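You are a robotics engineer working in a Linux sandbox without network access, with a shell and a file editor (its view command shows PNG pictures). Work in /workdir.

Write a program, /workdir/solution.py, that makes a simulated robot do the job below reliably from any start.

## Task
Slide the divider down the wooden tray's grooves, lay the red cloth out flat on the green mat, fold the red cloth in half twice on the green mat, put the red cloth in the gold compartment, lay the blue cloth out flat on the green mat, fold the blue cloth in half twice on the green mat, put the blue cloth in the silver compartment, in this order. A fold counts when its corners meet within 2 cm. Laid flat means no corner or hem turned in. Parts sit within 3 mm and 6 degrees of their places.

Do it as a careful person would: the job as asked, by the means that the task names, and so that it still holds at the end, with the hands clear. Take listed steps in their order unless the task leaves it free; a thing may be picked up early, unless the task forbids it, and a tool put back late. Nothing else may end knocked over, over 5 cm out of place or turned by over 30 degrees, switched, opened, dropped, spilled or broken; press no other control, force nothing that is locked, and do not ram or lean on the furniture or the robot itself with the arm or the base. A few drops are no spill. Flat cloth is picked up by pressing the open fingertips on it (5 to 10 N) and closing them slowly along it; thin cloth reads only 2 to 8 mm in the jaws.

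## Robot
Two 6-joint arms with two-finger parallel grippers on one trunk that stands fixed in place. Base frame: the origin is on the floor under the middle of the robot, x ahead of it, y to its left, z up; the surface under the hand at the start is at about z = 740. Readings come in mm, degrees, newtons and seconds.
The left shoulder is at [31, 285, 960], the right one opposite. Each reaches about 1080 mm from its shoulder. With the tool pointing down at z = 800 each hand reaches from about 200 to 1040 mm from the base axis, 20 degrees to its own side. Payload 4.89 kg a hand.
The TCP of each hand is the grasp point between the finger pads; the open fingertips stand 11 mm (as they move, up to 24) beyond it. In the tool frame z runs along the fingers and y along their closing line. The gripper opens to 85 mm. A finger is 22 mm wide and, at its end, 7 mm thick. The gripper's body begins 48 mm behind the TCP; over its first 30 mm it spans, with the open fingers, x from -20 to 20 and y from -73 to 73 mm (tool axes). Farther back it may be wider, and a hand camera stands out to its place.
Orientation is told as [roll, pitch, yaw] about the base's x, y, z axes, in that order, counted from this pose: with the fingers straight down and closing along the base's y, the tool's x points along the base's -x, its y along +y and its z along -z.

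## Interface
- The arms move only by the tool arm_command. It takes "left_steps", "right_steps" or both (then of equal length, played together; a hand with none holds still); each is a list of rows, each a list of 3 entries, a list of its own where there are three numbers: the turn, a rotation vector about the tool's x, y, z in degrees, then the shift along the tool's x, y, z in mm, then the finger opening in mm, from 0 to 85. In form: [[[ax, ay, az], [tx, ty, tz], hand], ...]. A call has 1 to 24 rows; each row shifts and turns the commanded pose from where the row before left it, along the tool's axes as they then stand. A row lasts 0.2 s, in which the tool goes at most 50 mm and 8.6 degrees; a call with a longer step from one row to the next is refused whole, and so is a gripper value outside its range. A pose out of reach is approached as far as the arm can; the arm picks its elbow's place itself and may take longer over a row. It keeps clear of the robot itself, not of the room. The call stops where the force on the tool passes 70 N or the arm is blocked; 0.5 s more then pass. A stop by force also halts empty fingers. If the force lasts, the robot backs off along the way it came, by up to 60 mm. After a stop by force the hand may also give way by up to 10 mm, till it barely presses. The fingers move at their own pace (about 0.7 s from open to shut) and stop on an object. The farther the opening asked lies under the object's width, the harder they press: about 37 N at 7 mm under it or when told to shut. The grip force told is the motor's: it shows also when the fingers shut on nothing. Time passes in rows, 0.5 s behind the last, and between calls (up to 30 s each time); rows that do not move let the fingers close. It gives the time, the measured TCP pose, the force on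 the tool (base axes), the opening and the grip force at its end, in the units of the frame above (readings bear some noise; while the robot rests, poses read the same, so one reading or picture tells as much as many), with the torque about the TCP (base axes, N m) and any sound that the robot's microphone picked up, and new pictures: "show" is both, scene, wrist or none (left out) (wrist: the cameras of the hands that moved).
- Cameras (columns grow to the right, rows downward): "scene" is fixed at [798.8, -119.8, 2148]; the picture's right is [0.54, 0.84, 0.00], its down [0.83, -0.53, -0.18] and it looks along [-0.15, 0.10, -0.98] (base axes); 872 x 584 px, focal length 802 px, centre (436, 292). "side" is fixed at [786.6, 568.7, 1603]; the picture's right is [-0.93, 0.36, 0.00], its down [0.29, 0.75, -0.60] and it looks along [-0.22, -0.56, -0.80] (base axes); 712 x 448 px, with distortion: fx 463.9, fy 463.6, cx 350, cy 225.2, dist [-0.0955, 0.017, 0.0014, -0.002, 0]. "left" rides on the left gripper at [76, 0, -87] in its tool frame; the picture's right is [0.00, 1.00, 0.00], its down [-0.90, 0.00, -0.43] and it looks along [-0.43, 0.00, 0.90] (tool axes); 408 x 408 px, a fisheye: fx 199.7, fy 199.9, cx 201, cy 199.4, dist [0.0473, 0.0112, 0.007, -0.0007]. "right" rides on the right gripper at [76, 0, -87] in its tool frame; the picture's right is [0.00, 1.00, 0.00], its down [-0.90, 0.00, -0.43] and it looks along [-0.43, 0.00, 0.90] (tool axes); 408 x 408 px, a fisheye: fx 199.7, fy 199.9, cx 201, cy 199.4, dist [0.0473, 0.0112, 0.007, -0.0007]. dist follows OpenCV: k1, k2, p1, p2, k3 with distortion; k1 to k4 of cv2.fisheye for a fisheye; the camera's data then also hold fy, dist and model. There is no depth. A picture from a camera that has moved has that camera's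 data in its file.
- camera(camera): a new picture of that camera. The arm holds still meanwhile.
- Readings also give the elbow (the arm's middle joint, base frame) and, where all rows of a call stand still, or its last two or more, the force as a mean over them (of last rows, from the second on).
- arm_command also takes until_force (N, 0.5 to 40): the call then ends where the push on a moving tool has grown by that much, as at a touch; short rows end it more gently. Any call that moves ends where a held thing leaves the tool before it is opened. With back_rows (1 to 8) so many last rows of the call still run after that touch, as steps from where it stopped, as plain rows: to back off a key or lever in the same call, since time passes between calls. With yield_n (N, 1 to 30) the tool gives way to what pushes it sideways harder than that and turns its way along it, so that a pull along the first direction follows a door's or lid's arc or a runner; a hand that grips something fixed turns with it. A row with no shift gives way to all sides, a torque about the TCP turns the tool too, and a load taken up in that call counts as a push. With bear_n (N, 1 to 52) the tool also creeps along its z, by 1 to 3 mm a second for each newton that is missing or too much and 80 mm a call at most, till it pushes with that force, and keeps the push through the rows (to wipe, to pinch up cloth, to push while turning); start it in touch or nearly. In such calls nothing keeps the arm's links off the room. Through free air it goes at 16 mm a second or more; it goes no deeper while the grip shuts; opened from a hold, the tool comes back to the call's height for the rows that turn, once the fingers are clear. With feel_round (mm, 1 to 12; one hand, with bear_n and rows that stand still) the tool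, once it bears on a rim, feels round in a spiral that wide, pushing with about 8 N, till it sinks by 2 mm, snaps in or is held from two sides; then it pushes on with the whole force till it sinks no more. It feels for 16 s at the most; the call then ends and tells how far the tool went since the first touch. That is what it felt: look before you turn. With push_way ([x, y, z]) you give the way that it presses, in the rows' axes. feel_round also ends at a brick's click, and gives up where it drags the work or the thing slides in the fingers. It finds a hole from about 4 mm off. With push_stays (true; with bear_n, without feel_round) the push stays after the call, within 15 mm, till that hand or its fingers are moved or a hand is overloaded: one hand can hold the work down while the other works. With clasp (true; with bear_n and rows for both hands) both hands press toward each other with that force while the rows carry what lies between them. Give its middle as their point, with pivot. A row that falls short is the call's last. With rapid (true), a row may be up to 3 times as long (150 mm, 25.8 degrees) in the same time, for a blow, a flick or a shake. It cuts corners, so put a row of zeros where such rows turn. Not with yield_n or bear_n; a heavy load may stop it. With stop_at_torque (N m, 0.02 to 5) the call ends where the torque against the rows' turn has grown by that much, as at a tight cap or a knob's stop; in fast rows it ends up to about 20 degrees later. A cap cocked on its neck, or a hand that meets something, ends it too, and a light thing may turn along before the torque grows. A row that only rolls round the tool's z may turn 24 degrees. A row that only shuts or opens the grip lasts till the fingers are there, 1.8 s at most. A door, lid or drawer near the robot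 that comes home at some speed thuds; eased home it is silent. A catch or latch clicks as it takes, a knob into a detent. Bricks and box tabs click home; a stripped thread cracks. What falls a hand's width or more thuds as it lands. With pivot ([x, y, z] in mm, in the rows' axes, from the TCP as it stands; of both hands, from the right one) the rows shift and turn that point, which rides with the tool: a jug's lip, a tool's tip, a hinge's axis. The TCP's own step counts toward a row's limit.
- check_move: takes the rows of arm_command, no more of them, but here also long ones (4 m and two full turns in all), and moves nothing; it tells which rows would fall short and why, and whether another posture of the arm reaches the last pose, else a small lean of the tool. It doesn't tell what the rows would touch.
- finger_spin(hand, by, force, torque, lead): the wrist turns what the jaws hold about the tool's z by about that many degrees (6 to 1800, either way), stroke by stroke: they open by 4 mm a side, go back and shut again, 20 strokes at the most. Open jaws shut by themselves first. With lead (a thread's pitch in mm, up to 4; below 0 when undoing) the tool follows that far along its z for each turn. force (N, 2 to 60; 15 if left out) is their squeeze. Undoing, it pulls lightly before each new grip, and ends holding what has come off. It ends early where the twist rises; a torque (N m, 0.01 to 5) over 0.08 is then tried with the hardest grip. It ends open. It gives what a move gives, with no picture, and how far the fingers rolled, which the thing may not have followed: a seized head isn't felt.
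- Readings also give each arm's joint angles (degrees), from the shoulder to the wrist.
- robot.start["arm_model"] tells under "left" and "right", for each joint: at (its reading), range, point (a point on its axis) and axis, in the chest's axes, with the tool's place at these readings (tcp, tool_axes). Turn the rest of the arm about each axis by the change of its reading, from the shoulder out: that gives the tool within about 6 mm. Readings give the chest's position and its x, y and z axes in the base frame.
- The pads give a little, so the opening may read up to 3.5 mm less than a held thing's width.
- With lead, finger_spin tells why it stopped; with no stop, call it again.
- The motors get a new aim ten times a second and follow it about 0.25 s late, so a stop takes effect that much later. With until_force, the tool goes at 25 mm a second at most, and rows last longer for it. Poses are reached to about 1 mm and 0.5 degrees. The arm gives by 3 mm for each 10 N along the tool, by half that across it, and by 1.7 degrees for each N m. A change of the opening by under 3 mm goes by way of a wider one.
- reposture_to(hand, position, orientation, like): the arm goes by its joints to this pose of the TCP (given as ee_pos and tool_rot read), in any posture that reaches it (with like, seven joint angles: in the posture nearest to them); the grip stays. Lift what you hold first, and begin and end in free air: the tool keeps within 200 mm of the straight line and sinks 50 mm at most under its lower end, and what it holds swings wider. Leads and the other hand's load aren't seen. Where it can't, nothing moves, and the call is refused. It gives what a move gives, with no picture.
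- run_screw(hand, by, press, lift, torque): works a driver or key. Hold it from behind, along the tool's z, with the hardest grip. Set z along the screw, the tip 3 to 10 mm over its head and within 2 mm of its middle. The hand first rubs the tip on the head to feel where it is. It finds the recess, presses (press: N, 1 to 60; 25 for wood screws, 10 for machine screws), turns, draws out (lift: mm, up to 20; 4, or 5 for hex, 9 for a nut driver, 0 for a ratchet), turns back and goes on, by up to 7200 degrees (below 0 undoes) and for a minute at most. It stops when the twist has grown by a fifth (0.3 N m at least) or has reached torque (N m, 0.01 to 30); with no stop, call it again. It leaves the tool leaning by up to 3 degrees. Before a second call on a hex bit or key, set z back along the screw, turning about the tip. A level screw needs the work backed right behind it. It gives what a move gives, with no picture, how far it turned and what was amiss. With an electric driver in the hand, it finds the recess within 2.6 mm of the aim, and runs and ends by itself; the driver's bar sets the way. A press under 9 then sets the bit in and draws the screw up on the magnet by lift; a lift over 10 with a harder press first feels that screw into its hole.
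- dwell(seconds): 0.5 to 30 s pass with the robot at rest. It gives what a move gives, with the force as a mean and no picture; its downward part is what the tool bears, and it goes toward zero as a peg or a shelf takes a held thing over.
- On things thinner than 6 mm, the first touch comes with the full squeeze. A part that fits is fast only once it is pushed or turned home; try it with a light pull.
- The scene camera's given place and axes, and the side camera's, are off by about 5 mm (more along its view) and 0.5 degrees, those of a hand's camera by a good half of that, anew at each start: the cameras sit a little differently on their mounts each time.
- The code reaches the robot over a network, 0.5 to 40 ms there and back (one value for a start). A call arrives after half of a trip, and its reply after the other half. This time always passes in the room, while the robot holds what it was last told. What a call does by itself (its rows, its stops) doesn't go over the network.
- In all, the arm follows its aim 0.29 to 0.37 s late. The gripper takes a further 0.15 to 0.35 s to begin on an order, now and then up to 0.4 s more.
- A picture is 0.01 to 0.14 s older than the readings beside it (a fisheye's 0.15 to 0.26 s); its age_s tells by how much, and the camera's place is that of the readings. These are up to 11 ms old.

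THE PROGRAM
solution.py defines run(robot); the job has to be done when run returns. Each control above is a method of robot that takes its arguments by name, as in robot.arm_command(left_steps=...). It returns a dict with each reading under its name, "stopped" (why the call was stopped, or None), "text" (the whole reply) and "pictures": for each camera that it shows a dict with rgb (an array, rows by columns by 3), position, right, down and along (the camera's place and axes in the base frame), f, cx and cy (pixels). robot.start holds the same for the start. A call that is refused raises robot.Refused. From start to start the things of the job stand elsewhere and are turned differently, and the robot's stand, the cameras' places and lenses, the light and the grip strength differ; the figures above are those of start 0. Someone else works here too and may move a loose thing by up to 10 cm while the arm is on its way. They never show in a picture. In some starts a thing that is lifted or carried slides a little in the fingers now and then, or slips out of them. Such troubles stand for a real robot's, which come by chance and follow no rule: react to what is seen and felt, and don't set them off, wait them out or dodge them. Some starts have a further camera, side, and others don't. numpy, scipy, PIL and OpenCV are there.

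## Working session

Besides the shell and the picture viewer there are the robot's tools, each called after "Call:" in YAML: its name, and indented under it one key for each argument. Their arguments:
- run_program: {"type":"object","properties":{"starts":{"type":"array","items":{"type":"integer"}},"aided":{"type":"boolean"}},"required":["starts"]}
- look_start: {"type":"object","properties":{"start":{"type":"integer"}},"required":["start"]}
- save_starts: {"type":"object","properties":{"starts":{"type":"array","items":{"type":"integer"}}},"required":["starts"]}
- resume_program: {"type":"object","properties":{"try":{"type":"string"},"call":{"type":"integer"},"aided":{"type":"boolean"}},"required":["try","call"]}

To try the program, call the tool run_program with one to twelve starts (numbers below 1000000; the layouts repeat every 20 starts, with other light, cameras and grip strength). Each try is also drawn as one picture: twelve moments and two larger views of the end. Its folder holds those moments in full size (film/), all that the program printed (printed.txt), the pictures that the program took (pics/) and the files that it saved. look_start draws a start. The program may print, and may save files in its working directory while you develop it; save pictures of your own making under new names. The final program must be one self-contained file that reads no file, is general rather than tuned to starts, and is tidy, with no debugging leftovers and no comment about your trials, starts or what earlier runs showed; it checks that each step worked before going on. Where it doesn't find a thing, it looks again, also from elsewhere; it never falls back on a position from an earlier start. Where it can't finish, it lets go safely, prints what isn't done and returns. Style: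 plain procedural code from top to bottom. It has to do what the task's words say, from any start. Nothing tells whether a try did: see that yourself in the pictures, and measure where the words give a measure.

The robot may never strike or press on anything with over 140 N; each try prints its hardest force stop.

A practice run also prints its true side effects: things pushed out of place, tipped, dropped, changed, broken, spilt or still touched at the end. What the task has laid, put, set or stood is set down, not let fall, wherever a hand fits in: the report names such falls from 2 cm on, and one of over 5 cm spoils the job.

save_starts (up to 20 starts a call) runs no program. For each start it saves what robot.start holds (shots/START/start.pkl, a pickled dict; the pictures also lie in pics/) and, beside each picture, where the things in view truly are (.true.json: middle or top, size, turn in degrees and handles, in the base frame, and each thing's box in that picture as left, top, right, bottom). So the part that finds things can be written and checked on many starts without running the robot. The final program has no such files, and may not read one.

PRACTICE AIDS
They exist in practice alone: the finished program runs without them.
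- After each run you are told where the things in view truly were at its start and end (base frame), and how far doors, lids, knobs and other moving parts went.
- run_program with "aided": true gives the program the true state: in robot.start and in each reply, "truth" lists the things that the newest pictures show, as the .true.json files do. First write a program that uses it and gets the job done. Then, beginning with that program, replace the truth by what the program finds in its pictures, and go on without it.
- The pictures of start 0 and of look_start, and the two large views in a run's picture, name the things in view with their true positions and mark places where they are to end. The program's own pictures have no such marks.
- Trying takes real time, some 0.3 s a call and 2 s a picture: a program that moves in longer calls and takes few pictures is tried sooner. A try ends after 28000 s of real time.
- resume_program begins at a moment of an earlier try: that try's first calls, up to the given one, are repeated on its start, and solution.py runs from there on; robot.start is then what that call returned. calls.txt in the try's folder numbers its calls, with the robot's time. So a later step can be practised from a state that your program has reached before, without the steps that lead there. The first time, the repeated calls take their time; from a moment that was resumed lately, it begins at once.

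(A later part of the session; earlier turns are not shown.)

```bash
cd /workdir; sed -n 1,480p src/b_cloth.py
```

```text
# ---------------------------------------------------------------- seeing cloth

CLOTH = 254.0                   # side of a cloth
PINCH = 28.0                    # opening from which a ridge is gathered
CROSSWISE = 3.8                 # a wider reading means that cloth stands crosswise in the jaws
MAT_HALF = np.array([175.0, 195.0])
STEEPEST = 0.4                  # least share of y in the line between the two hands
PATIENCE = 3300.0               # seconds after which a cloth is not laid out anew


def nearest_patch(picture, colour, xy, half, height, within):
    patches = outlines(coloured(picture, top_view(picture, xy, half, height), colour), xy, 5000)
    patches = [patch for patch in patches if distance(patch.mean(0), xy) < within]
    return min(patches, key=lambda patch: distance(patch.mean(0), xy), default=None)


def cloth_in(picture, colour):
    outline = nearest_patch(picture, colour, state['mat'], 550, 15, 440)
    return None if outline is None else outline.mean(0)


def crease_map(picture, xy, colour, thickness):
    """How sharply light and shade alternate on the cloth, as a top view in per cent."""
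    view = top_view(picture, xy, 280, thickness)
    inside = cv2.erode(coloured(picture, view, colour).astype(np.float32), np.ones((7, 7)))
    shade = np.log(cv2.GaussianBlur(view.sum(2), (0, 0), 1) + 20)
    mean = gaussian_filter(shade * inside, 5) / (gaussian_filter(inside, 5) + 1e-6)
    return 100 * gaussian_filter(np.abs(shade - mean) * inside, 10) / (gaussian_filter(inside, 10) + 1e-6)


def roughness(xy):
    """How much more creased than plain cloth the last look showed this place."""
    creases, middle = state['creases']
    return max(0, creases[tuple(np.clip(xy - middle + 280, 0, 560).astype(int))] - 5)


def look_at_cloth(colour, xy, height=195.0, thickness=2.0, tag=''):
    """The outline of the cloth round xy, or None."""
    picture = view_from('left' if xy[1] > 150 else 'right', xy + [55, 0], height)
    outline = nearest_patch(picture, colour, xy, 280, thickness, 120)
    state['creases'] = crease_map(picture, xy, colour, thickness), xy
    keep(picture, xy, colour, outline, tag)  #dbg
    return outline


def find_cloth(colour, tag=''):
    """The cloth's outline, on the mat or wherever else it lies; or None."""
    outline = look_at_cloth(colour, state['mat'], tag=tag)
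    for _ in range(3):
        rough = search(cloth_in, colour) if outline is None else None
        if rough is None:
            break
        outline = look_at_cloth(colour, rough, 170, tag='pile')
    return outline


def straight_run(outline, start, sign):
    """Index of the point up to which the outline runs straight on from a corner."""
    count = len(outline)
    length = 12
    while length < min(300, count // 2):
        part = outline[(start + sign * np.arange(3, length + 4)) % count]
        if np.abs((part - part[0]) @ across(unit(part[-1] - part[0]))).max() > 2.5 + 0.025 * length:
            break
        length += 4
    part = outline[(start + sign * np.arange(3, length)) % count]
    aside = across(unit(part[max(5, len(part) - 25)] - part[0]))
    reach = (part - part[0]) @ unit(part[-1] - part[0]) - 3 * np.abs((part - part[0]) @ aside)
    return (start + sign * (3 + np.argmax(reach))) % count


def find_corners(outline):
    """The outline's corners; the lower the doubt, the more one looks like a corner of the cloth itself."""
    count = len(outline)
    before, after = outline - np.roll(outline, 12, 0), np.roll(outline, -12, 0) - outline
    bend = wrap(angle_of(after.T) - angle_of(before.T))
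    corners = []
    for i in range(count):
        if bend[i] < min(40, bend.max()) or bend[i] < bend[np.arange(i - 10, i + 11) % count].max():
            continue
        a = fit_line(outline[np.arange(i - 26, i - 3) % count])
        b = fit_line(outline[np.arange(i + 4, i + 27) % count])
        inner = 180 - wrap(angle_of(b[1]) - angle_of(a[1]))
        tip = crossing(a, b) if 35 < inner < 145 else outline[i]
        blunt = distance(tip, outline[i])
        tip = tip if blunt <= 5 else outline[i]
        ends = [outline[straight_run(outline, i, sign)] for sign in (-1, 1)]
        shortest = min(distance(end, tip) for end in ends)
        doubt = (abs(inner - 90) / 12 + max(0, blunt - 2) / 1.5 + max(0, a[2] + b[2] - 1.2)
                 - min(shortest, 100) / 50)
        corners.append(dict(index=i, tip=tip, ends=ends, ways=[-a[1], b[1]], into=unit(b[1] - a[1]), doubt=doubt))
    return corners


def four_corners(outline):
    """Corners of a roughly four-sided outline, anticlockwise, and how far each side strays from straight."""
    middle, way, _, _ = bounding_box(outline)
    ends = [np.argmax((outline - middle) @ turned(way, 45 + 90 * k)) for k in range(4)]
    sides = [np.roll(outline, -a, 0)[:(b - a) % len(outline) + 1] for a, b in zip(ends, ends[1:] + ends[:1])]
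    if min(len(side) for side in sides) < 50:
        return outline[ends], np.full(4, 99.0)
    lines = [fit_line(side[6:-6]) for side in sides]
    corners = np.array([crossing(lines[k - 1], lines[k]) for k in range(4)])
    return corners, np.array([line[2] for line in lines])


def side_middles(corners):
    return (corners + np.roll(corners, -1, 0)) / 2


def measures(outline):
    """Width and length of a four-sided outline, its worst flaw and how far it is out of square, all in mm."""
    corners, strays = four_corners(outline)
    middles = side_middles(corners)
    width, length = sorted([distance(middles[0], middles[2]), distance(middles[1], middles[3])])
    blunt = [np.linalg.norm(outline - corner, axis=1).min() - 3 for corner in corners]
    askew = abs(distance(corners[0], corners[2]) - distance(corners[1], corners[3]))
    log('MEASURES', width, length, 'stray', strays, 'blunt', np.array(blunt) + 3, 'askew', askew, 'sides', np.linalg.norm(corners - np.roll(corners, -1, 0), axis=1))  #dbg
    return width, length, max(*strays, *blunt), askew


def nearest(outline, xy):
    return outline[np.argmin(np.linalg.norm(outline - xy, axis=1))]


def bluntness(outline, corner):
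    """By how many mm the outline misses a corner of its four sides, and also that of the hems next to it."""
    k = np.argmin(np.linalg.norm(outline - corner, axis=1))
    gap = distance(outline[k], corner)
    run = np.arange(30) + int(max(16, 1.5 * gap + 6))
    a, b = (fit_line(outline[(k + sign * run) % len(outline)]) for sign in (-1, 1))
    if abs(a[1] @ b[1]) > 0.8:
        return gap
    return min(gap, distance(crossing(a, b), nearest(outline, crossing(a, b))))


def find_flap(outline):
    """A corner or hem that is turned in: a point of its hinge, the way outward and its size; or None."""
    corners = four_corners(outline)[0]
    normals = [across(unit(corners[k] - corners[k - 1])) for k in range(4)]
    depths = np.array([(outline - corner) @ normal for corner, normal in zip(corners, normals)])
    k = np.argmax(depths.min(0))
    outward = -across(fit_line(outline[np.arange(k - 8, k + 9) % len(outline)])[1])
    size = depths[:, k].min() / max(abs(outward @ normal) for normal in normals)
    log('DENT', size, np.array([bluntness(outline, corner) for corner in corners]))  #dbg
    if size > 8.5 or max(bluntness(outline, corner) for corner in corners) > 6.6:
        return outline[k], outward, size
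    return None


def chords(outline):
    """Lines across a spread cloth: by how much each is too short, and its two ends."""
    corners = four_corners(outline)[0]
    lines = [[nearest(outline, corners[i] + (corners[j] - corners[i]) * share) for i, j in ((k - 1, k), (k - 2, k - 3))]
             for k in (0, 1) for share in (0.08, 0.29, 0.5, 0.71, 0.92)]
    askew = distance(corners[0], corners[2]) - distance(corners[1], corners[3])
    return ([(CLOTH - 3 - distance(a, b), a, b) for a, b in lines]
            + [(abs(askew) / 2, *(nearest(outline, corner) for corner in corners[int(askew > 0)::2]))])


def unevenness(outline):
    """How far a cloth falls short of its full square, in mm."""
    if coverage(outline) < 0.88:
        return np.inf
    log('UNEVEN', 'stray', four_corners(outline)[1], 'short', np.array([c[0] for c in chords(outline)]))  #dbg
    return max(1.3 * four_corners(outline)[1].max(), *(line[0] for line in chords(outline)))


def edge_ahead(outline, xy, way):
    """Where a finger that goes from xy along way leaves the cloth."""
    track = (outline - xy)[np.abs((outline - xy) @ across(way)) < HALF_FINGER] @ way
    return xy + way * np.percentile(track[track > 0], 75)


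def coverage(outline):
    return area(outline) / CLOTH**2


def on_mat(outline):
    return (np.abs(outline - state['mat']) < MAT_HALF).all()


def is_halved(outline):
    _, length, flaw, askew = measures(outline)
    corners = four_corners(outline)[0]
    narrow, wide = np.sort(np.linalg.norm(corners - np.roll(corners, -1, 0), axis=1))[:2]
    return 116 < narrow and wide < min(130.5, narrow + 8) and 240 < length < 262 and flaw < 10 and askew < 14


def is_quartered(outline):
    width, length, flaw, askew = measures(outline)
    return 114 < width and length < 134 and width + length < 262 and flaw < 10.5 and askew < 14


# ---------------------------------------------------------------- gripping cloth

def tip_pose(xy, height, axes, opening=None):
    """Waypoint with the fingertips this high over the mat."""
    return at(xy, state['z'] + height + HALF_FINGER * abs(axes[2, 0])) - axes[:, 2] * TIP, axes, opening


def tip_of(hand):
    return (place_of(hand) + axes_of(hand)[:, 2] * TIP)[:2]


def hands_apart():
    return distance(tip_of('left'), tip_of('right'))


def bear(hands, force, **options):
    return move({h: [(None, None, None)] * 2 for h in hands}, bear_n=force, **options)


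def lift_off(hands):
    move({h: [shifted(h, z=15), shifted(h, z=60), shifted(h, z=100, opening=85)] for h in hands})


def touch(spots, opening, force):
    """Sets the fingertips down on spots, given as {hand: (xy, axes)}, and presses. True once they all bear."""
    if settle({h: [tip_pose(xy - axes[:2, 2] * 60, 110, axes, opening), tip_pose(xy, 45, axes, opening)]
               for h, (xy, axes) in spots.items()}):
        lift_off(spots)
        return False
    if not move({h: [tip_pose(xy, height, axes, opening) for height in (12, 4)] for h, (xy, axes) in spots.items()}):
        for _ in range(4):
            bear(spots, force)
            if min(state['reply'][h + '_wrist_force'][2] for h in spots) > 0.5 * force:
                return True
    lift_off(spots)
    return False


def holds(hands):
    return all(state['grip'][h] == 0 and opening_of(h) > 0.8 for h in hands)


def squeeze(hands):
    """Shuts the fingers anew where they have come to rest with too little force."""
    for wider in (4.5, 6, 7.5):
        weak = [h for h in hands if holds([h]) and state['reply'][h + '_gripper_force'] < 13]
        if weak:
            before = [(opening_of(h), state['reply'][h + '_gripper_force']) for h in weak]  #dbg
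            move({h: [(None, None, max(wider, opening_of(h) - 1))] for h in weak}, rest=1)
            move({h: [(None, None, 0)] for h in weak}, rest=1)
            log('SQUEEZE', wider, before, [(opening_of(h), state['reply'][h + '_gripper_force']) for h in weak])  #dbg


def pinch(spots, opening, force=7, pinned=(0, 0), drag=(0, 0)):
    """Gathers a ridge of cloth between the fingers, while the hands drag the cloth over the mat.
    The finger on the side of pinned stays where it is."""
    if not touch(spots, opening, force):
        state['missed'] += [xy for xy, _ in spots.values()]
        log('PINCH', 'no touch')  #dbg
        return False
    log('MOMENT', [(state['reply'][h + '_moment'], state['reply'][h + '_wrist_force']) for h in spots])  #dbg
    stages = [*np.linspace(opening, 0, round(opening / 5.5) + 1)[0 if any(drag) else 1:], 0, 0]
    shifts = [np.multiply(pinned, (opening - stage) / 2) + np.multiply(drag, (k + 1) / len(stages))
              for k, stage in enumerate(stages)]
    move({h: [shifted(h, shift, opening=stage) for shift, stage in zip(shifts, stages)] for h in spots}, bear_n=force)
    if max(opening_of(h) for h in spots) > 3.2:
        move({h: [shifted(h, z=3)] for h in spots}, rest=3)
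    squeeze(spots)
    log('PINCH', [opening_of(h) for h in spots], [round(state['reply'][h + '_gripper_force']) for h in spots])  #dbg
    state['missed'] += [spots[h][0] for h in spots if not holds([h])]
    return holds(spots)


def iron_out(hands, opening, outward=(0, 0), pull=0.0):
    """Lets go of ridges by smoothing them down, then draws the cloth outward by pull."""
    hands = [h for h in hands if state['grip'][h] == 0]
    if hands:
        bear(hands, 4)
        move({h: [shifted(h, np.multiply(outward, stage / 2), opening=stage) for stage in np.linspace(0, opening, 7)[1:]]
              + [shifted(h, np.multiply(outward, opening / 2 + pull))] for h in hands}, step=7, rest=1, bear_n=4)
        lift_off(hands)


def foothold(outline, xy, closing, opening):
    """The place nearest to xy at which both fingertips stand on the cloth."""
    feet = [closing * end * (opening / 2 + 5) + across(closing) * side * 7 for end in (1, -1) for side in (1, -1)]
    shifts = [heading(turn) * reach for reach in range(0, 25, 3) for turn in range(0, 360, 15)]
    contour = outline.astype(np.float32)
    return next((xy + shift for shift in shifts
                 if all(cv2.pointPolygonTest(contour, tuple(xy + shift + foot), False) > 0 for foot in feet)), xy)


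def misses_near(xy):
    return sum(distance(xy, spot) < 40 for spot in state['missed'])


def hand_for(xy):
    return 'left' if xy[1] > state['mat'][1] else 'right'


def left_first(a, b):
    return (a, b) if a[1] > b[1] else (b, a)


def side_by_side(a, b, leans=None, tilt=0.0):
    """Spots for both hands, closing across the line from b to a and leaning apart where they are close."""
    along = unit(a - b)
    if leans is None:
        leans = [np.clip((135 - distance(a, b)) / 4, 0, 18)] * 2
    turn = angle_of(along) - 90
    return {h: (xy, tilted(along, tilt) @ tilted(across(along), lean * SIDE[h]) @ down(turn - 90 * SIDE[h]))
            for h, xy, lean in zip(HANDS, (a, b), leans)}, turn


def carry(spots, stations, **options):
    """Moves both hands as a pair. A station is: middle, height, turn of the pair, span, tilt."""
    first_turn = angle_of(spots['left'][0] - spots['right'][0]) - 90
    ways = {h: [] for h in HANDS}
    for middle, height, turn, span, tilt in stations:
        along = heading(90 + turn)
        for h in HANDS:
            axes = tilted(along, tilt) @ yawed(turn - first_turn) @ spots[h][1]
            ways[h].append(tip_pose(middle + SIDE[h] * along * span / 2, height, axes))
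    return move(ways, **options)


def slide(a, b, shift, turn=0.0):
    """Presses on two points of the cloth and slides it over the mat."""
    spots, _ = side_by_side(*left_first(a, b))
    if touch(spots, 4, 5):
        arms = {h: place_of(h)[:2] - (a + b) / 2 for h in HANDS}
        move({h: [(place_of(h) + at(shift * part + turned(arm, turn * part) * (1 + part / 80) - arm, 0),
                   yawed(turn * part) @ axes_of(h), None) for part in (1 / 3, 2 / 3, 1)] for h, arm in arms.items()},
             step=9, rest=1, bear_n=5)
        lift_off(HANDS)


# ---------------------------------------------------------------- laying flat

def room_at(xy):
    """Distance from the tray's walls and its divider."""
    middle, way = state['tray']
    x, y = np.abs([(xy - middle) @ way, (xy - middle) @ across(way)])
    beyond = np.array([x, y]) - np.array(TRAY) / 2
    return np.linalg.norm(np.maximum(beyond, 0)) if beyond.max() > 0 else min(x, -beyond.max() - WALL)


def best_grip(outline, corners):
    """Where one hand should take the cloth, and the way into the cloth from there."""
    middle = outline.mean(0)
    grips = [(c['tip'] + c['into'] * (30 + 10 * min(misses_near(c['tip']), 3)), c['into'],
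              c['doubt'] - distance(c['tip'], middle) / 60 + 2 * misses_near(c['tip'])) for c in corners]
    grips += [(point + unit(middle - point) * 28, unit(middle - point), 6 + 2 * misses_near(point))
              for point in outline[::25]]
    return min(grips, key=lambda grip: grip[2] + 0.3 * roughness(grip[0]) + 5 * max(0, 50 - room_at(grip[0]))
               + 6 * (distance(grip[0], state['dropped']) < 70) + state['dice'].uniform(0, state['tries'] / 2))[:2]


def shake_out(outline, xy, into):
    """Hangs the cloth from one point, shakes it and draws it out across the mat, that point first."""
    hand, misses = hand_for(xy), misses_near(xy)
    log('SHAKE', xy, roughness(xy))  #dbg
    yaw = wrap(angle_of(into) + 90 * (1 + misses % 2), 180, -30 * SIDE[hand])
    opening = PINCH + 4 + (8 * min(misses, 3) if room_at(xy) > 70 else 0)
    if room_at(xy) > 70:
        xy = foothold(outline, xy, heading(yaw + 90), opening)
    move({hand: [tip_pose(xy, 140, down(yaw), opening)], other(hand): [parked(other(hand))]})
    if not pinch({hand: (xy, down(yaw))}, opening):
        return iron_out([hand], opening)
    turns = {course: wrap(course + 180 - angle_of(into)) for course in (45, -45, -135 * SIDE[hand])}
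    course = min(turns, key=lambda course: abs(yaw + turns[course] + 30 * SIDE[hand]) + abs(course))
    way, turn = heading(course), turns[course]
    high, start, end = state['mat'] - way * 90, state['mat'] - way * 165, state['mat'] + way * 140
    axes = down(yaw + turn)
    move({hand: [tip_pose(xy, 140, down(yaw)), tip_pose((xy + high) / 2, 320, down(yaw + turn / 2)),
                 tip_pose(high, 370, axes)]})
    if holds([hand]):
        move({hand: [shifted(hand, z=40), shifted(hand, z=-30)] * 2 + [shifted(hand)]}, step=150, rapid=True)
    move({hand: [tip_pose(start, 320, axes), tip_pose(end - way * 30, 60, axes), tip_pose(end + way * 22, 42, axes)]},
         step=40, rest=1)
    move({hand: [tip_pose(end - way * 16, 6, axes)]}, step=12)
    iron_out([hand], opening + 16, way * (1 - misses % 2))
    state.update(missed=[], dropped=end, led=np.zeros(2))


def best_hem(outline, corners):
    """The most promising piece of hem for two hands: its ends, the left one first, and the way into the cloth."""
    best, best_score = None, 0
    for corner in corners:
        for k in (0, 1):
            ends = [(corner['ends'][k], None)]
            ends += [(c['tip'], c) for c in corners if c is not corner and c['doubt'] < 2.5
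                     and (c['index'] - corner['index']) * (2 * k - 1) % len(outline) < 1.2 * CLOTH]
            for end, second in ends:
                length = distance(end, corner['tip'])
                if corner['doubt'] > 1.5 + 3 * (coverage(outline) > 0.7) or not 105 < length < 1.05 * CLOTH:
                    continue
                along = unit(end - corner['tip'])
                inward = across(along) * (2 * k - 1)
                steep = abs(along[1]) < STEEPEST
                if along @ corner['ways'][k] < 0.8 or (second and -along @ second['ways'][1 - k] < 0.8):
                    continue
                if (steep and coverage(outline) < 0.5) or min(room_at(end), room_at(corner['tip'])) < 30:
                    continue
                score = (length / 60 - corner['doubt'] + 3 * (coverage(outline) > 0.7) - 1.2 * steep
                         + (0.5 - second['doubt'] + np.clip((length - 200) / 12, 0, 4.2) if second else 0)
                         - 3.5 * (misses_near(end) + misses_near(corner['tip']))
                         - 2.5 * (inward @ state['led'] < -0.7)
                         - 0.15 * sum(roughness(xy + inward * 20) for xy in (corner['tip'] + along * 14, end - along * 14))
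                         + state['dice'].uniform(-1, 1) * state['tries'] / 10)
                if score > best_score:
                    pair = left_first(corner['tip'], end if second else end - along * 6)
                    best, best_score = (*pair, inward), score
    return best


def bring_round(outline, turn):
    """Turns the cloth where it lies and slides it to the middle of the mat."""
    middle, along = outline.mean(0), heading(90 - turn / 2)
    aside = np.abs((outline - middle) @ across(along))
    a, b = (outline[np.argmax((outline - middle) @ way - 2 * aside)] - way * 26 for way in (along, -along))
    log('ROUND', turn)  #dbg
    state['led'] = turned(state['led'], turn)
    if distance(a, b) > 75:
        slide(a, b, state['mat'] - (a + b) / 2 - turned(bounding_box(outline)[0] - (a + b) / 2, turn), turn)


def lay_by_hem(outline, a, b, inward):
    """Hangs the cloth from a hem with both hands and draws it down onto the mat. Returns the way it was drawn."""
    along = unit(a - b)
    opening = PINCH + 7 * min(2, misses_near(a) + misses_near(b))
    a, b = (foothold(outline, xy + inward * (8 + opening / 2), inward, opening)
            for xy in (a - along * 14, b + along * 14))
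    if distance(a, b) < 72:
        state['missed'] += [a, b]
        return None
    spots, turn = side_by_side(a, b)
    if not pinch(spots, opening):
        again = {h: (xy + inward * 12, axes) for h, (xy, axes) in spots.items() if not holds([h])}
        if len(again) > 1 or not pinch(again, opening + 8):
            return iron_out(HANDS, opening)
    middle, span = (a + b) / 2, distance(a, b) - 1
    way = -np.sign(inward @ heading(turn)) * heading(0)
    hang = CLOTH - opening - 8
    end = state['mat'] + way * (CLOTH / 2 - opening + (35 if span > 0.75 * CLOTH else -8))
    start = end - way * (hang + 85)
    high = state['mat'] - way * 80
    top = hang + (25 if span > 0.75 * CLOTH else 75)
    carry(spots, [(middle, 40, turn, span, 0), (middle, 110, turn, span, 0),
                  ((middle + high) / 2, top, turn / 2, span, 0), (high, top, 0, span, 0)], rest=1)
    if span < CLOTH - 37 and holds(HANDS):
        carry(spots, [(high, top, 0, 1.1 * CLOTH, 0)], until_force=3)
        log('SPAN', distance(tip_of('left'), tip_of('right')) - 4, 'from', span)  #dbg
        span = hands_apart() - 4
    carry(spots, [(start, top, 0, span, 0), (start, hang + 18, 0, span, 0), (start + way * 45, hang - 5, 0, span, 0),
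                  (end - way * 20, 45, 0, span, 0), (end + way * 8, 24, 0, span, 0)], step=35, rest=1)
    carry(spots, [(end - way * 8, 6, 0, span, 0)], step=10)
    iron_out(HANDS, opening, way, 6)
    state.update(missed=[], dropped=end, led=way)
    return way


def smooth(outline, drawn):
    """Draws the cloth back by the two corners that trailed, which rolls out the hem that led."""
    corners, strays = four_corners(outline)
    k = np.argmin(side_middles(corners) @ drawn)
    a, b = corners[k], corners[(k + 1) % 4]
    along, inward = unit(b - a), across(unit(b - a))
    length = min(75, MAT_HALF[0] - 8 - max(abs(corner[0] - state['mat'][0]) for corner in (a, b)))
    if coverage(outline) < 0.68 or strays[k] > 15 or length < 20 or distance(a, b) < 190:
        return False
    log('SMOOTH', length)  #dbg
    a, b = (corner + inward * 10 + way * (14 + 2.5 * max(0, distance(corner, nearest(outline, corner)) - 4))
            for corner, way in ((a, along), (b, -along)))
    slide(a, b, -inward * length)
    return True


def stretch(outline, futile):
    """Pulls the shortest line across a spread cloth taut, which opens pleats. Returns its direction, or None."""
    corners, strays = four_corners(outline)
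    if coverage(outline) < 0.68 or strays.max() > 25:
        return None
    flaps = [(corner, distance(corner, nearest(outline, corner))) for corner in corners]
```

```bash
cd /workdir; sed -n 480,760p src/b_cloth.py
```

```text
    flaps = [(corner, distance(corner, nearest(outline, corner))) for corner in corners]
    lines = [(short, *left_first(a, b)) for short, a, b in chords(outline)
             if short > 4 and distance(a, b) > 210 - 60 * abs(unit(a - b)[1])
             and all(abs(unit(a - b) @ way) < 0.9 for way in futile)
             and all(min(distance(a, xy), distance(b, xy)) > 20 + 1.5 * size for xy, size in flaps if size > 7)]
    if not lines:
        return None
    short, a, b = max(lines, key=lambda line: line[0])
    along = unit(a - b)
    log('STRETCH', short, a, b)  #dbg
    if touch({h: (xy - along * 8 * SIDE[h], parked(h)[1]) for h, xy in zip(HANDS, (a, b))}, 4, 5):
        move({h: [shifted(h, along * (short / 2 + 4) * SIDE[h])] for h in HANDS}, step=5, rest=1, bear_n=5)
        lift_off(HANDS)
    return along


def brush(outline, hinge, outward, size):
    """Turns a flap back with the pad of one finger and irons it, while the other hand holds the cloth down."""
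    opening = size + 22
    rim = outline[np.argmin((outline - hinge) @ outward + 0.5 * np.abs((outline - hinge) @ across(outward)))]
    hold = rim + unit(outline.mean(0) - rim) * 25
    hand = 'left' if hinge[1] > hold[1] else 'right'
    axes = down(wrap(angle_of(outward) + 90, 180, -45 * SIDE[hand]))
    log('BRUSH', hand, hinge, outward, size, hold)  #dbg
    start = hinge + outward * (opening / 2 - size - 9)
    move({hand: [(None, None, opening)], other(hand): [(None, None, 4)]})
    if touch({hand: (start, axes), other(hand): (hold, parked(other(hand))[1])}, None, 4):
        bear([other(hand)], 7, push_stays=True)
        path = [(0, 0.6), (11, 0.6), (11 + 0.3 * size, 0.45 * size), (8 + size, 0.55 * size), (13 + size, 2)]
        move({hand: [shifted(hand, outward * run, height) for run, height in path]}, step=2 + size / 8, rest=1)
        bear([hand], 5)
        move({hand: [shifted(hand, outward * size)]}, step=4, rest=1, bear_n=5)
        lift_off(HANDS)


def hem_towards(outline, way):
    """The side of a spread cloth that faces this way: its ends, the left one first, and the way into the cloth."""
    corners = four_corners(outline)[0]
    k = np.argmax(side_middles(corners) @ way)
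    a, b = corners[k], corners[(k + 1) % 4]
    return (*left_first(a, b), across(unit(b - a)))


def next_hem(outline, corners, flap, attempt):
    """The hem by which a spread cloth is laid anew; now and then None, for a fresh start from one corner."""
    if attempt % 6 == 5:
        return None
    if flap is not None:
        sense = np.sign(flap[0][0] - outline.mean(0)[0]) * (-1 if attempt % 3 == (flap[2] < 14) else 1)
        return hem_towards(outline, heading(0) * sense)
    hem = best_hem(outline, corners) if attempt < 2 else None
    return hem or hem_towards(outline, heading(180 * state['dice'].integers(2) + state['dice'].uniform(-55, 55)))


def lay_flat(colour, drawn):
    """Works the cloth until it lies flat on the mat; returns its outline, or None."""
    state.update(missed=[], dropped=np.zeros(2), led=np.zeros(2), tries=-1)
    attempt, futile, brushed, pulled, before = 0, [], [], None, 0
    while state['reply']['clock'] < PATIENCE:
        budget()  #dbg
        state['tries'] = (state['tries'] + 1) % 40
        outline = find_cloth(colour, tag='it%d' % state['tries'])
        if outline is None:
            return None
        flaw = unevenness(outline)
        flap = find_flap(outline) if flaw < 60 else None
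        log('FLAW', 99 if flaw > 99 else flaw, coverage(outline))  #dbg
        if pulled is not None and area(outline) < before + (250 if flaw < 60 else 1200):
            futile.append(pulled)
        smoothed = drawn is not None and flaw > 5 and smooth(outline, drawn)
        drawn, pulled, before = None, None, area(outline)
        if smoothed:
            continue
        if flaw > 7 and (flaw < 60 or not futile) and (pulled := stretch(outline, futile)) is not None:
            continue
        if flap and flap[2] < 25 and len(brushed) < 3 and all(distance(flap[0], xy) > 50 for xy in brushed):
            brushed.append(flap[0])
            brush(outline, *flap)
            continue
        if flaw < min(9 + attempt, 13) and flap is None:
            if on_mat(outline):
                return outline
            bring_round(outline, -wrap(angle_of(bounding_box(outline)[1]), 90))
            futile = []
            continue
        corners = find_corners(outline)
        spread = coverage(outline) > 0.925
        hem = next_hem(outline, corners, flap, attempt) if spread else best_hem(outline, corners)
        if distance(outline.mean(0), state['mat']) > 160:
            hem = None
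        log('HEM', hem)  #dbg
        if hem is not None and abs(hem[2][0]) < STEEPEST:
            turn = wrap(45 * np.sign(hem[2][1]) - angle_of(hem[2]))
            bring_round(outline, turn)
            futile, brushed = [heading(0), heading(45), heading(90), heading(135)], [np.zeros(2)] * 3
            continue
        attempt, futile, brushed = attempt + spread, [], []
        drawn = lay_by_hem(outline, *hem) if hem else shake_out(outline, *best_grip(outline, corners))
    return None


# ---------------------------------------------------------------- folding and putting away

def cross_line(outline, along):
    """The middles of the two opposite sides of a four-sided outline, the one towards along first."""
    middles = side_middles(four_corners(outline)[0])
    k = np.argmax(middles @ along)
    return middles[k], middles[k - 2]


def fold(spots, opening, new_turn, goal):
    """Lifts the pinched middle line so that both halves hang, and draws them down onto the mat round goal."""
    a, b = (spots[h][0] for h in HANDS)
    middle, span, turn = (tip_of('left') + tip_of('right')) / 2, hands_apart() - 1, angle_of(a - b) - 90
    way, hang = -heading(new_turn), (CLOTH - opening) / 2
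    end = goal + way * (CLOTH / 4 - opening / 2)
    start = end - way * (hang + 75)
    carry(spots, [(middle, 40, turn, span, 0)], step=35, rest=new_turn == 0)
    if new_turn == 0: save(snap('left'), 'lifted')  #dbg
    carry(spots, [(middle, hang + 20, turn, span, 0), (start, hang + 20, new_turn, span, 0)], step=35, rest=1)
    if new_turn == 0: save(snap('left'), 'hung')  #dbg
    height, gap, rise = variant('release', (11 + 3 * (new_turn == 0), 14, 6), (18 + 2 * (new_turn == 0), 26, 18))
    carry(spots, [(start + way * 45, hang - 3, new_turn, span, -8), (end - way * 30, 25 + (rise > 6) * 5, new_turn, span, -34),
                  (end, height, new_turn, span, -38)], step=25, rest=1)
    save(snap('left'), 'landed')  #dbg
    move({h: [(None, None, gap), (None, None, gap), shifted(h, way * (opening / 2 + 8), rise),
              shifted(h, way * (opening / 2 + 31), rise + 34), shifted(h, way * (opening / 2 + 31), 110)] for h in HANDS})


def fold_once(outline):
    opening = 36
    a, b = cross_line(outline, heading(90))
    along = unit(a - b)
    aside = -across(along) * variant('shift1', 0)
    spots, _ = side_by_side(a - along * 14 + aside, b + along * 14 + aside)
    if not pinch(spots, opening):
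        return iron_out(HANDS, opening)
    fold(spots, opening, 45, state['mat'] + heading(45) * 25)


def strip_middle(outline, opening):
    """Where two fingers astride the strip's middle meet its crease, and the way from there to its open edge."""
    a, b = cross_line(outline, heading(45))
    along = unit(a - b)
    fingers = [(a + b) / 2 + across(along) * side * opening / 2 for side in (-1, 1)]
    return np.mean([edge_ahead(outline, xy, -along) for xy in fingers], 0), along


def fold_again(outline, attempt):
    """Halves the strip. Both hands pinch it near its crease, where the lower layer follows the upper one."""
    reach, opening, force = variant('kind', (72, 42, 7), (72, 42, 4.5), (79, 38, 7))
    crease, along = strip_middle(outline, opening)
    lean = (135 - (reach - 14)) / 4 + 1.5
    spots, _ = side_by_side(crease + along * reach, crease + along * 14, (lean, lean))
    if not pinch(spots, opening, force):
        return iron_out(HANDS, opening)
    save(snap('left'), 'pinched')  #dbg
    if attempt < 2 and (max(opening_of(h) for h in HANDS) > CROSSWISE or opening_of('left') < 1.6):
        return iron_out(HANDS, opening)
    fold(spots, opening, 0, state['mat'])


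def compartment(side):
    """Middle of the gold (-1) or silver (1) compartment."""
    middle, way = state['tray']
    return middle + side * way * (TRAY[0] / 4 - 2)


def stow(outline, side, attempt):
    """Takes the packet by its crease and draws it over the rim into a compartment. False if it stays on the mat."""
    opening = (34, 29, 39)[attempt]
    log('STOW', attempt)  #dbg
    near, far = cross_line(outline, heading(180))
    outward, depth = unit(near - far), distance(near, far)
    a, b = cross_line(outline, heading(90))
    a, b = (edge_ahead(outline, xy, outward) - outward * (opening / 2 - 3)
            for xy in (a + unit(b - a) * 17, b + unit(a - b) * 15))
    spots, turn = side_by_side(a, b, (6, 16), -3)
    if (not pinch(spots, opening, force=8, pinned=-outward)
            or (attempt < 2 and max(opening_of(h) for h in HANDS) > CROSSWISE)):
        return iron_out(HANDS, opening, outward)
    middle, span, hang = (a + b) / 2 - outward * opening / 2, hands_apart() - 1, depth - opening + 3
    top = hang + DIVIDER_TOP + 20
    carry(spots, [(middle - outward * 15, 40, turn, span, 0)], step=30, rest=1)  #dbg
    save(snap('left'), 'raised')  #dbg
    carry(spots, [(middle - outward * 15, 40, turn, span, 0), (middle - outward * 55, hang + 20, turn, span, 0),
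                  (middle - outward * 55, top, turn, span, 0)], step=30, rest=1)
    goal, turn = state['mat'], 0
    if holds(HANDS):
        goal, turn = compartment(side), wrap(angle_of(state['tray'][1]), 90)
    way = -heading(turn)
    stations = [(-100, hang + DIVIDER_TOP + 4, -28), (-70, hang + RIM - 22, -24), (-5, 55, -12),
                (hang - depth / 2 + 2, FLOOR + 12, -4)]
    carry(spots, [(goal - way * 30, top, turn, span, -24)], step=30, rest=1)
    carry(spots, [(goal + way * stations[0][0], stations[0][1], turn, span, stations[0][2])], step=16, rest=2)
    state['aim'] = {h: measured(h) for h in HANDS}
    carry(spots, [(goal + way * run, height, turn, span, tilt) for run, height, tilt in stations[1:]], step=16, rest=2)
    wide = opening - 10
    move({h: [shifted(h, way * stage / 2, opening=stage) for stage in np.linspace(10, wide, 3)]
          + [(None, None, None)] * 3
          + [shifted(h, way * (wide / 2 + 2), 10), shifted(h, way * 22, 32), shifted(h, way * 22, 100)] for h in HANDS})
    return True


def is_stowed(colour, side):
    goal = compartment(side)
    outline = look_at_cloth(colour, goal, 140, FLOOR + 8, tag='stowed')
    return outline is not None and is_quartered(outline) and distance(bounding_box(outline)[0], goal) < 25


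def unfold(outline):
    """Takes a badly folded cloth by the free edge or the free corner of its top layer and spreads it."""
    corners = four_corners(outline)[0]
    if coverage(outline) > 0.8:
        return None
    if coverage(outline) > 0.44:
        k = np.argmax(side_middles(corners) @ heading(45))
        a, b = corners[k], corners[(k + 1) % 4]
        inward = across(unit(b - a))
        a, b = (xy + inward * np.clip(2 * distance(xy, behind) - 244, 4, 30)
                for xy, behind in ((a, corners[k - 1]), (b, corners[k - 2])))
        return lay_by_hem(outline, *left_first(a, b), inward)
    corner = outline[np.argmax(outline @ heading(45))]
    return shake_out(outline, corner - heading(45) * 42, -heading(45))


def fold_twice(colour, outline):
    """Returns the cloth's outline after both folds, or after the one that has gone wrong."""
    fold_once(outline)
    outline = look_at_cloth(colour, state['mat'], 195, 3, tag='once')
    for attempt in range(3):
        if outline is None or not is_halved(outline):
            break
        fold_again(outline, attempt)
        outline = look_at_cloth(colour, state['mat'], 195, 3, tag='after')
    if outline is not None and area(outline) < 22000:
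        outline = look_at_cloth(colour, outline.mean(0), 140, 8, tag='again')
    return outline


def put_away(colour, outline, side):
    """Stows a well folded cloth. Returns the outline that it has afterwards, or None if it has left the mat."""
    for attempt in range(3):
        if outline is None or not is_quartered(outline):
            break
        if not look_at_tray() or stow(outline, side, attempt):
            return None
        outline = look_at_cloth(colour, outline.mean(0), 140, 8, tag='again')
    return outline


def pack(colour, side):
    """Lays a cloth flat, folds it twice and puts it away; starts afresh whenever a step has gone wrong."""
    drawn = None
    while (outline := lay_flat(colour, drawn)) is not None:
        outline = put_away(colour, fold_twice(colour, outline), side)
        if outline is None and is_stowed(colour, side):
            return True
        drawn = None if outline is None else unfold(outline)
    return False
```

```bash
cd /workdir; cat src/c_tray.py
```

```text
# ---------------------------------------------------------------- mat, tray and divider

TRAY = (348.0, 176.0)
RIM, FLOOR, WALL = 39.0, 4.0, 6.0
DIVIDER = (163.0, 5.0, 46.0)
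DIVIDER_TOP = 49.0              # as it stands in its block


def mat_in(picture):
    patches = outlines(coloured(picture, top_view(picture, AHEAD, 550, 0), 'green'), AHEAD, 60000)
    return bounding_box(max(patches, key=area))[0] if patches else None


def feel_mat():
    """Touches the mat with the shut fingers to learn its height."""
    hand = 'left'
    move({hand: [(at(state['mat'], state['z'] + TIP + 40), None, 0)]}, rest=2)
    if move({hand: [shifted(hand, z=-70)]}, step=4, until_force=3):
        state['z'] = place_of(hand)[2] - TIP + 0.3 * state['reply'][hand + '_wrist_force'][2]
    log('MAT Z', state['z'])  #dbg
    move({hand: [shifted(hand, z=90)]})


def tray_in(picture):
    """Middle and long direction of the wooden frame that fits the tray best."""
    wood = coloured(picture, top_view(picture, AHEAD, 600, RIM / 2), 'wood').astype(np.float32)
    wood = cv2.resize(wood[:-1, :-1], (300, 300), interpolation=cv2.INTER_AREA)
    grid = np.dstack(np.meshgrid(*[np.arange(-220, 221, 4)] * 2, indexing='ij'))
    best, best_score = None, 0.4
    for turn in range(-90, 90, 3):
        way = heading(turn)
        out = np.maximum(np.abs(grid @ way) - TRAY[0] / 2, np.abs(grid @ across(way)) - TRAY[1] / 2) + WALL / 2
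        frame, beside = np.abs(out) < 5, np.abs(np.abs(out) - 30) < 5
        score = cv2.filter2D(wood, -1, frame / frame.sum() - beside / beside.sum(), borderType=cv2.BORDER_CONSTANT)
        if score.max() > best_score:
            cell = np.array(np.unravel_index(score.argmax(), score.shape))
            best, best_score = (AHEAD + 4 * cell - 598, way), score.max()
    log('TRAY SCORE', best_score)  #dbg
    return best


def wood_edge(picture, middle, outward, stations, reach, height):
    """The straight line at which wood ends, sought at stations along an edge through middle; or None."""
    steps = np.arange(-reach, reach, 0.25)
    view = plane_view(picture, middle, across(outward), stations, -steps, height)
    wood = coloured(picture, view, 'wood')
    change = np.linalg.norm(gaussian_filter1d(view, 2, axis=1, order=1), axis=2)
    points = []
    for station, is_wood, steep in zip(stations, wood, change):
        ends = np.nonzero(is_wood[:-1] & ~is_wood[1:])[0]
        ends = [end for end in ends if 6 < end < len(steps) - 8 and is_wood[end - 6:end].all()]
        if ends:
            k = ends[0] - 6 + np.argmax(steep[ends[0] - 6:ends[0] + 7])
            points.append(middle + station * across(outward) + steps[k] * outward)
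    points = np.array(points)
    for limit in (6, 3, 1.5, 0.8):
        if len(points) < 0.3 * len(stations):
            return None
        x, y, x0, y0 = cv2.fitLine(points.astype(np.float32), cv2.DIST_L1, 0, 0.01, 0.01).ravel()
        points = points[np.abs((points - [x0, y0]) @ across([x, y])) < limit]
    return fit_line(points) if len(points) > 1 else None


def measure_tray(picture, middle, way):
    """The tray's exact middle and direction from its rim, seen from above; or None."""
    for reach in (20, 6):
        lines = []
        for k in range(4):
            outward, half = turned(way, 90 * k), TRAY[1 - k % 2] / 2 - 12
            lines.append(wood_edge(picture, middle + outward * TRAY[k % 2] / 2, outward,
                                   np.arange(-half, half, 1.5), reach, RIM))
        if any(line is None for line in lines):
            return None
        a, b, c, d = [crossing(lines[k - 1], lines[k]) for k in range(4)]
        middle, way = crossing((a, c - a), (b, d - b)), unit(a + b - c - d)
    size = np.array([distance(a + b, c + d), distance(a + d, b + c)]) / 2
    log('TRAY', middle, angle_of(way), size)  #dbg
    return (middle, way) if np.abs(size / TRAY - 1).max() < 0.04 else None


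def read_labels(picture, middle, way):
    """1 if the gold compartment lies along way, -1 if against it, else None. GOLD is the stouter word."""
    slenderness = []
    for sign in (1, -1):
        grey = plane_view(picture, middle + sign * way * TRAY[0] / 4, way,
                          np.arange(-55.0, 55), np.arange(-66.0, 66), FLOOR)[..., 1]
        ink = np.argwhere(grey < 0.68 * cv2.dilate(cv2.blur(grey, (5, 5)), np.ones((21, 21))))
        if len(ink) < 150:
            return None
        extent = np.diff(np.percentile(ink, [2, 98], axis=0), axis=0)
        slenderness.append(extent.max() / extent.min())
    log('LABELS', slenderness)  #dbg
    return None if max(slenderness) < 1.12 * min(slenderness) else 1 if slenderness[0] < slenderness[1] else -1


def hand_yaw(way):
    """Yaw at which the left hand's fingers close across way."""
    return wrap(angle_of(way), 180, -80)


def look_at_tray():
    """Measures the tray where it was last seen, or else seeks it. Returns the picture, or None."""
    for height in (150, 190, 130):
        middle, way = state['tray']
        yaw = hand_yaw(across(way))
        picture = view_from('left', middle + heading(yaw) * 50, height, yaw)
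        save(picture, 'tray')  #dbg
        tray = measure_tray(picture, middle, way)
        rough = tray or search(tray_in)
        if rough is not None:
            state['tray'] = (rough[0], rough[1] * np.sign(rough[1] @ way))
        if tray is not None:
            return picture
    return None


def locate_tray():
    """Finds the tray and keeps it with its direction from the gold to the silver compartment."""
    for _ in range(3):
        state['tray'] = search(tray_in)
        picture = state['tray'] and look_at_tray()
        gold = picture and read_labels(picture, *state['tray'])
        if gold:
            state['tray'] = (state['tray'][0], -gold * state['tray'][1])
            return True
    return False


def divider_in(picture):
    """Rough middle and direction of the divider's top edge: the slim piece of wood nearest to the mat."""
    found = []
    wood = coloured(picture, top_view(picture, state['mat'], 480, state['top']), 'wood')
    for outline in outlines(wood, state['mat'], 500):
        hull = cv2.convexHull(outline.astype(np.float32))[:, 0].astype(float)
        spans = np.linalg.norm(hull[:, None] - hull, axis=2)
        a, b = hull[list(np.unravel_index(spans.argmax(), spans.shape))]
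        if abs(spans.max() - DIVIDER[0]) < 30 and bounding_box(outline)[3] < 90:
            found.append(((a + b) / 2, unit(a - b)))
    found = [bar for bar in found if distance(bar[0], state['mat']) < 420]
    return min(found, key=lambda bar: distance(bar[0], state['mat']), default=None)


def measure_divider(picture, middle, way, stations, height):
    """Middle and direction of the divider's top edge, seen end-on from over the end that lies against way."""
    sides = [wood_edge(picture, middle, sign * across(way), -sign * stations, 14, height) for sign in (1, -1)]
    if any(side is None for side in sides):
        return None
    way = unit(sum(side[1] * np.sign(side[1] @ way) for side in sides))
    a, b = [crossing(side, (middle, across(way))) for side in sides]
    middle = (a + b) / 2
    end = wood_edge(picture, middle - way * DIVIDER[0] / 2, -way, np.linspace(-1.2, 1.2, 7), 25, height)
    log('BAR', 'width', distance(a, b), 'end', end and end[0])  #dbg
    if end is None or not 3 < distance(a, b) < 12:
        return None
    return middle + way * ((end[0] - middle) @ way + DIVIDER[0] / 2), way


ENDS = np.r_[-76:-50, 50:76].astype(float)


def pick_divider():
    """Takes the standing divider by the middle of its top edge."""
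    hand, aim, unseen = 'left', None, 0
    for _ in range(8):
        aim = aim or search(divider_in)
        if aim is None or unseen == 3:
            return False
        yaw = hand_yaw(aim[1])
        picture = view_from(hand, aim[0], state['top'] + 60, yaw)
        save(picture, 'divider')  #dbg
        seen = measure_divider(picture, aim[0], heading(yaw), ENDS, state['top'])
        log('DIVIDER', seen and seen[0], seen and angle_of(seen[1]), *[(t['centre'], t['yaw']) for t in [truth('dark divider')] if t])  #dbg
        if seen is None or distance(seen[0], aim[0]) > 4 or abs(seen[1] @ across(aim[1])) > 0.03:
            aim, unseen = seen or divider_in(picture), unseen + (seen is None)
            continue
        grasp = at(seen[0], state['z'] + state['top'])
        move({hand: [(grasp + [0, 0, 35], down(hand_yaw(seen[1])), 30)]})
        if not move({hand: [(grasp, None, None)]}, step=5, rest=2, until_force=8):
            move({hand: [(None, None, 10), (None, None, 0)]}, rest=2)
            if 1 < opening_of(hand) < 8:
                move({hand: [shifted(hand, z=20)]}, step=8)
                state['top'] = DIVIDER[2]
                move({hand: [shifted(hand, z=60)]})
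                if opening_of(hand) > 1:
                    return True
        move({hand: [(None, None, 30), shifted(hand, z=90)]})
        aim = None
    return False


def plate_in(picture):
    """Both ends of the divider's broad face, which are the higher the wider they look; or None."""
    dark = coloured(picture, top_view(picture, state['mat'], 480, DIVIDER[1]), 'dark wood').astype(np.uint8)
    dark = cv2.morphologyEx(dark, cv2.MORPH_OPEN, cv2.getStructuringElement(cv2.MORPH_ELLIPSE, (15, 15)))
    for outline in sorted(outlines(dark, state['mat'], 3000), key=area, reverse=True):
        middle, way, length, width = bounding_box(outline)
        if 90 < length < 260 and 35 < width < 90:
            along, aside = (outline - middle) @ way, (outline - middle) @ across(way)
            sides = [(np.abs(along) < 0.38 * length) & (sign * aside > 0) for sign in (1, -1)]
            ends = []
            for end in (-length / 2, length / 2):
                a, b = (np.polyval(np.polyfit(along[side], aside[side], 1), end) for side in sides)
                ray = at(middle + way * end + across(way) * (a + b) / 2, state['z'] + DIVIDER[1]) - picture['position']
                ends.append(picture['position'] + ray * min(1, DIVIDER[2] / max(a - b - 1, 1)))
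            return np.array(ends)
    return None


def find_fallen_divider():
    """The middle of the fallen divider's upper face and the direction of its length; or None."""
    ends = search(plate_in)
    for _ in range(2):
        if ends is None:
            return None
        yaw = hand_yaw((ends[1] - ends[0])[:2])
        picture = view_from('left', ends.mean(0)[:2] + heading(yaw) * CAMERA_PLACE[0], 135, yaw)
        save(picture, 'plate')  #dbg
        ends = plate_in(picture)
        log('PLATE', ends, *[(t['centre'], t['yaw'], t['tilt']) for t in [truth('dark divider')] if t])  #dbg
    if ends is None or abs(distance(*ends) - DIVIDER[0]) > 30:
        return None
    if ends[:, 2].max() < state['z'] + 22:
        ends[:, 2] = state['z'] + DIVIDER[1]
    return ends.mean(0), unit(ends[1] - ends[0])


def grip_width(hand, point, way):
    """Grips the fallen divider across its width at a point of its upper face, and lifts it."""
    yaw = wrap(angle_of(way), 180, -45 * SIDE[hand])
    axes = tilted(across(unit(way[:2])), -np.degrees(np.arcsin(way[2]))) @ down(yaw)
    inward = axes[:, 2]
    move({hand: [(point - inward * 130, axes, 64), (point - inward * 32, None, None)],
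          other(hand): [parked(other(hand))] * 2}, rest=1)
    move({hand: [(point - inward * 5, None, None)]}, step=3, until_force=3)
    relief = 3.5 + 0.3 * max(0, state['reply'][hand + '_wrist_force'][2])
    move({hand: [(place_of(hand) - inward * relief, None, None), (None, None, 52), (None, None, 36)]}, rest=3)
    held = 40 < opening_of(hand) < 50
    log('WIDTH', opening_of(hand))  #dbg
    move({hand: [shifted(hand, z=20, opening=None if held else 64), shifted(hand, z=110)]}, step=20)
    return held and opening_of(hand) > 40


def hand_over():
    """Passes the divider from the right hand, which has it by its width, to the left, which takes its top edge."""
    way, middle = heading(20), at(state['mat'], state['z'] + 150)
    giver, taker = tilted(way, 45) @ down(20), tilted(way, -45) @ down(-160)
    edge = middle - taker[:, 2] * DIVIDER[2] / 2
    move({'right': [(middle - at(way, 0) * 58 - giver[:, 2] * 20.5, giver, None)],
          'left': [(edge - taker[:, 2] * 150, taker, 30)]}, step=35)
    if opening_of('right') > 40 and not move({'left': [(edge - taker[:, 2] * 40, None, None)]}, rest=1):
        if not move({'left': [(edge, None, None)]}, step=5, rest=1, until_force=8):
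            move({'left': [(None, None, 10), (None, None, 0)]}, rest=2)
    taken = 1 < opening_of('left') < 8
    log('HANDOVER', opening_of('left'), opening_of('right'))  #dbg
    if taken:
        move({'right': [(None, None, 66)]}, rest=2)
        move({'right': [(place_of('right') - giver[:, 2] * 90, None, None), parked('right')]})
    else:
        move({'left': [(None, None, 30), (edge - taker[:, 2] * 150, None, None), parked('left')]})
    return taken


def lay_divider(hand):
    """Lays the divider, held by its width, on the middle of the mat."""
    axes = down(20)
    move({hand: [(at(state['mat'], state['z'] + 130), axes, None), (at(state['mat'], state['z'] + 60), None, None)]},
         step=35)
    move({hand: [(at(state['mat'], state['z'] + TIP - 1), None, None)]}, step=5, rest=1, until_force=15)
    move({hand: [(None, None, 64), (None, None, 64), shifted(hand, z=100)]})


def stand_divider():
    """Stands the divider, held by its top edge, on the mat and lets go of it."""
    hand, z = 'left', state['z'] + DIVIDER[2]
    axes = down(hand_yaw(across(state['tray'][1])))
    move({hand: [(at(state['mat'], z + RIM + 45), axes, None), (at(state['mat'], z + 25), None, None)]}, step=35)
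    move({hand: [(at(state['mat'], z - 8), None, None)]}, step=4, until_force=6)
    move({hand: [(None, None, 9)]}, rest=2)
    move({hand: [(None, None, 30), shifted(hand, z=70)]}, step=20)


def raise_divider():
    """Brings a fallen divider to the middle of the mat, or from there onto its edge. False if none lies about."""
    found = find_fallen_divider()
    if found is None:
        return False
    middle, way = found
    if way[2] != 0 or distance(middle[:2], state['mat']) > 130:
        if grip_width('left', middle, way):
            lay_divider('left')
    elif grip_width('right', middle - at(heading(wrap(angle_of(way), 180, 45)), 0) * 58, way):
        stand_divider() if hand_over() else lay_divider('right')
    return True


def divider_pose(point, offset, height, yaw, pitch=0.0):
    """Waypoint that brings a point of the held divider, given in the tool frame, to offset and height."""
    axes = tilted(across(heading(yaw)), -pitch) @ down(yaw)
    return at(offset, state['z'] + height) - axes @ point, axes, None


def enter_grooves(middle, way):
    """Feels for the far groove with one corner of the divider, levels it and slides it down."""
    hand, yaw = 'left', hand_yaw(across(way))
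    along = heading(yaw)
    corner = np.array([DIVIDER[0] / 2, 0, DIVIDER[2] - 7])
    move({hand: [(at(middle, place_of(hand)[2]), down(yaw), None)]}, step=20)
    if move({hand: [(at(middle, state['z'] + RIM + DIVIDER[2] + 14), None, None)]}, step=5, until_force=4):
        return
    for aside in (0, 2.5, -2.5, 5, -5):
        wall = middle + way * aside - along * (TRAY[1] / 2 - WALL)
        for _ in range(2):
            settle({hand: [divider_pose(corner, wall + along * 4, RIM + 12, yaw, 5)]}, step=20)
        free = state['reply'][hand + '_wrist_force'][2]
        stopped = move({hand: [divider_pose(corner, wall + along * 4, RIM, yaw, 5)]}, step=3, rest=2, until_force=2.5)
        log('ENTER', aside, stopped is not None, state['reply'][hand + '_wrist_force'][2] - free)  #dbg
        if not stopped and state['reply'][hand + '_wrist_force'][2] < free + 2:
            break
    else:
        return
    move({hand: [divider_pose(corner, wall - along * 1.0, RIM, yaw, 5)]}, step=2, rest=1)
    level = [divider_pose(corner, wall - along * 1.5, RIM, yaw, pitch) for pitch in (4, 3, 2, 1, 0)]
    if not move({hand: level}, rest=1, until_force=6):
        move({hand: [divider_pose(corner, wall - along * 1.0, FLOOR + 1, yaw)]}, step=4, until_force=12)


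def insert_divider():
    """Carries the held divider over the tray and slides it down the grooves to the floor."""
    hand, clear = 'left', state['z'] + RIM + DIVIDER[2] + 45
    for _ in range(3):
        middle, way = state['tray']
        move({hand: [(at(middle - way * 25, clear), down(hand_yaw(across(way))), None)]}, step=35, rest=3)
        picture = snap(hand)
        save(picture, 'hover')  #dbg
        tray = measure_tray(picture, middle, way)
        log('HELD', opening_of(hand), *[(t['centre'], t['yaw'], t['tilt']) for t in [truth('dark divider'), truth('wooden cloth tray')] if t])  #dbg
        if opening_of(hand) < 1:
            return False
        if tray is not None:
            state['tray'] = tray
            enter_grooves(*tray)
            depth = place_of(hand)[2] - DIVIDER[2] - state['z'] - FLOOR
            log('DEPTH', depth)  #dbg
            if depth < 8:
                move({hand: [(None, None, 30)]}, rest=1)
                move({hand: [shifted(hand, z=60)]}, step=20)
                return True
            break
        rough = tray_in(picture)
        if rough is not None:
            state['tray'] = (rough[0], rough[1] * np.sign(rough[1] @ way))
    move({hand: [(at(place_of(hand), clear), None, None)]}, step=15)
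    stand_divider()
    return False


def divider_seated():
    """Checks that the divider stands across the tray's middle, and presses it home."""
    hand = 'left'
    middle, way = state['tray']
    yaw = hand_yaw(across(way))
    picture = view_from(hand, middle, 120, yaw)
    save(picture, 'seated')  #dbg
    state['tray'] = middle, way = measure_tray(picture, middle, way) or state['tray']
    bar = measure_divider(picture, middle, heading(yaw), np.arange(-62.0, 62), FLOOR + DIVIDER[2])
    if bar is None or abs((bar[0] - middle) @ way) > 3 or abs(bar[1] @ way) > 0.04:
        return False
    top = state['z'] + FLOOR + DIVIDER[2] + TIP
    move({hand: [(at(middle, top + 14), down(yaw + 90), 0)]}, rest=1)
    touched = move({hand: [(at(middle, top - 9), None, None)]}, step=3, until_force=12)
    proud = place_of(hand)[2] - top
    log('PROUD', touched is not None, proud)  #dbg
    move({hand: [shifted(hand, z=60)]})
    return bool(touched) and proud < 2.5


def fit_divider():
    state['top'], inserted = DIVIDER_TOP, False
    for attempt in range(10):
        if attempt and raise_divider():
            continue
        inserted |= pick_divider() and insert_divider()
        if inserted and divider_seated():
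            return True
    return False
```

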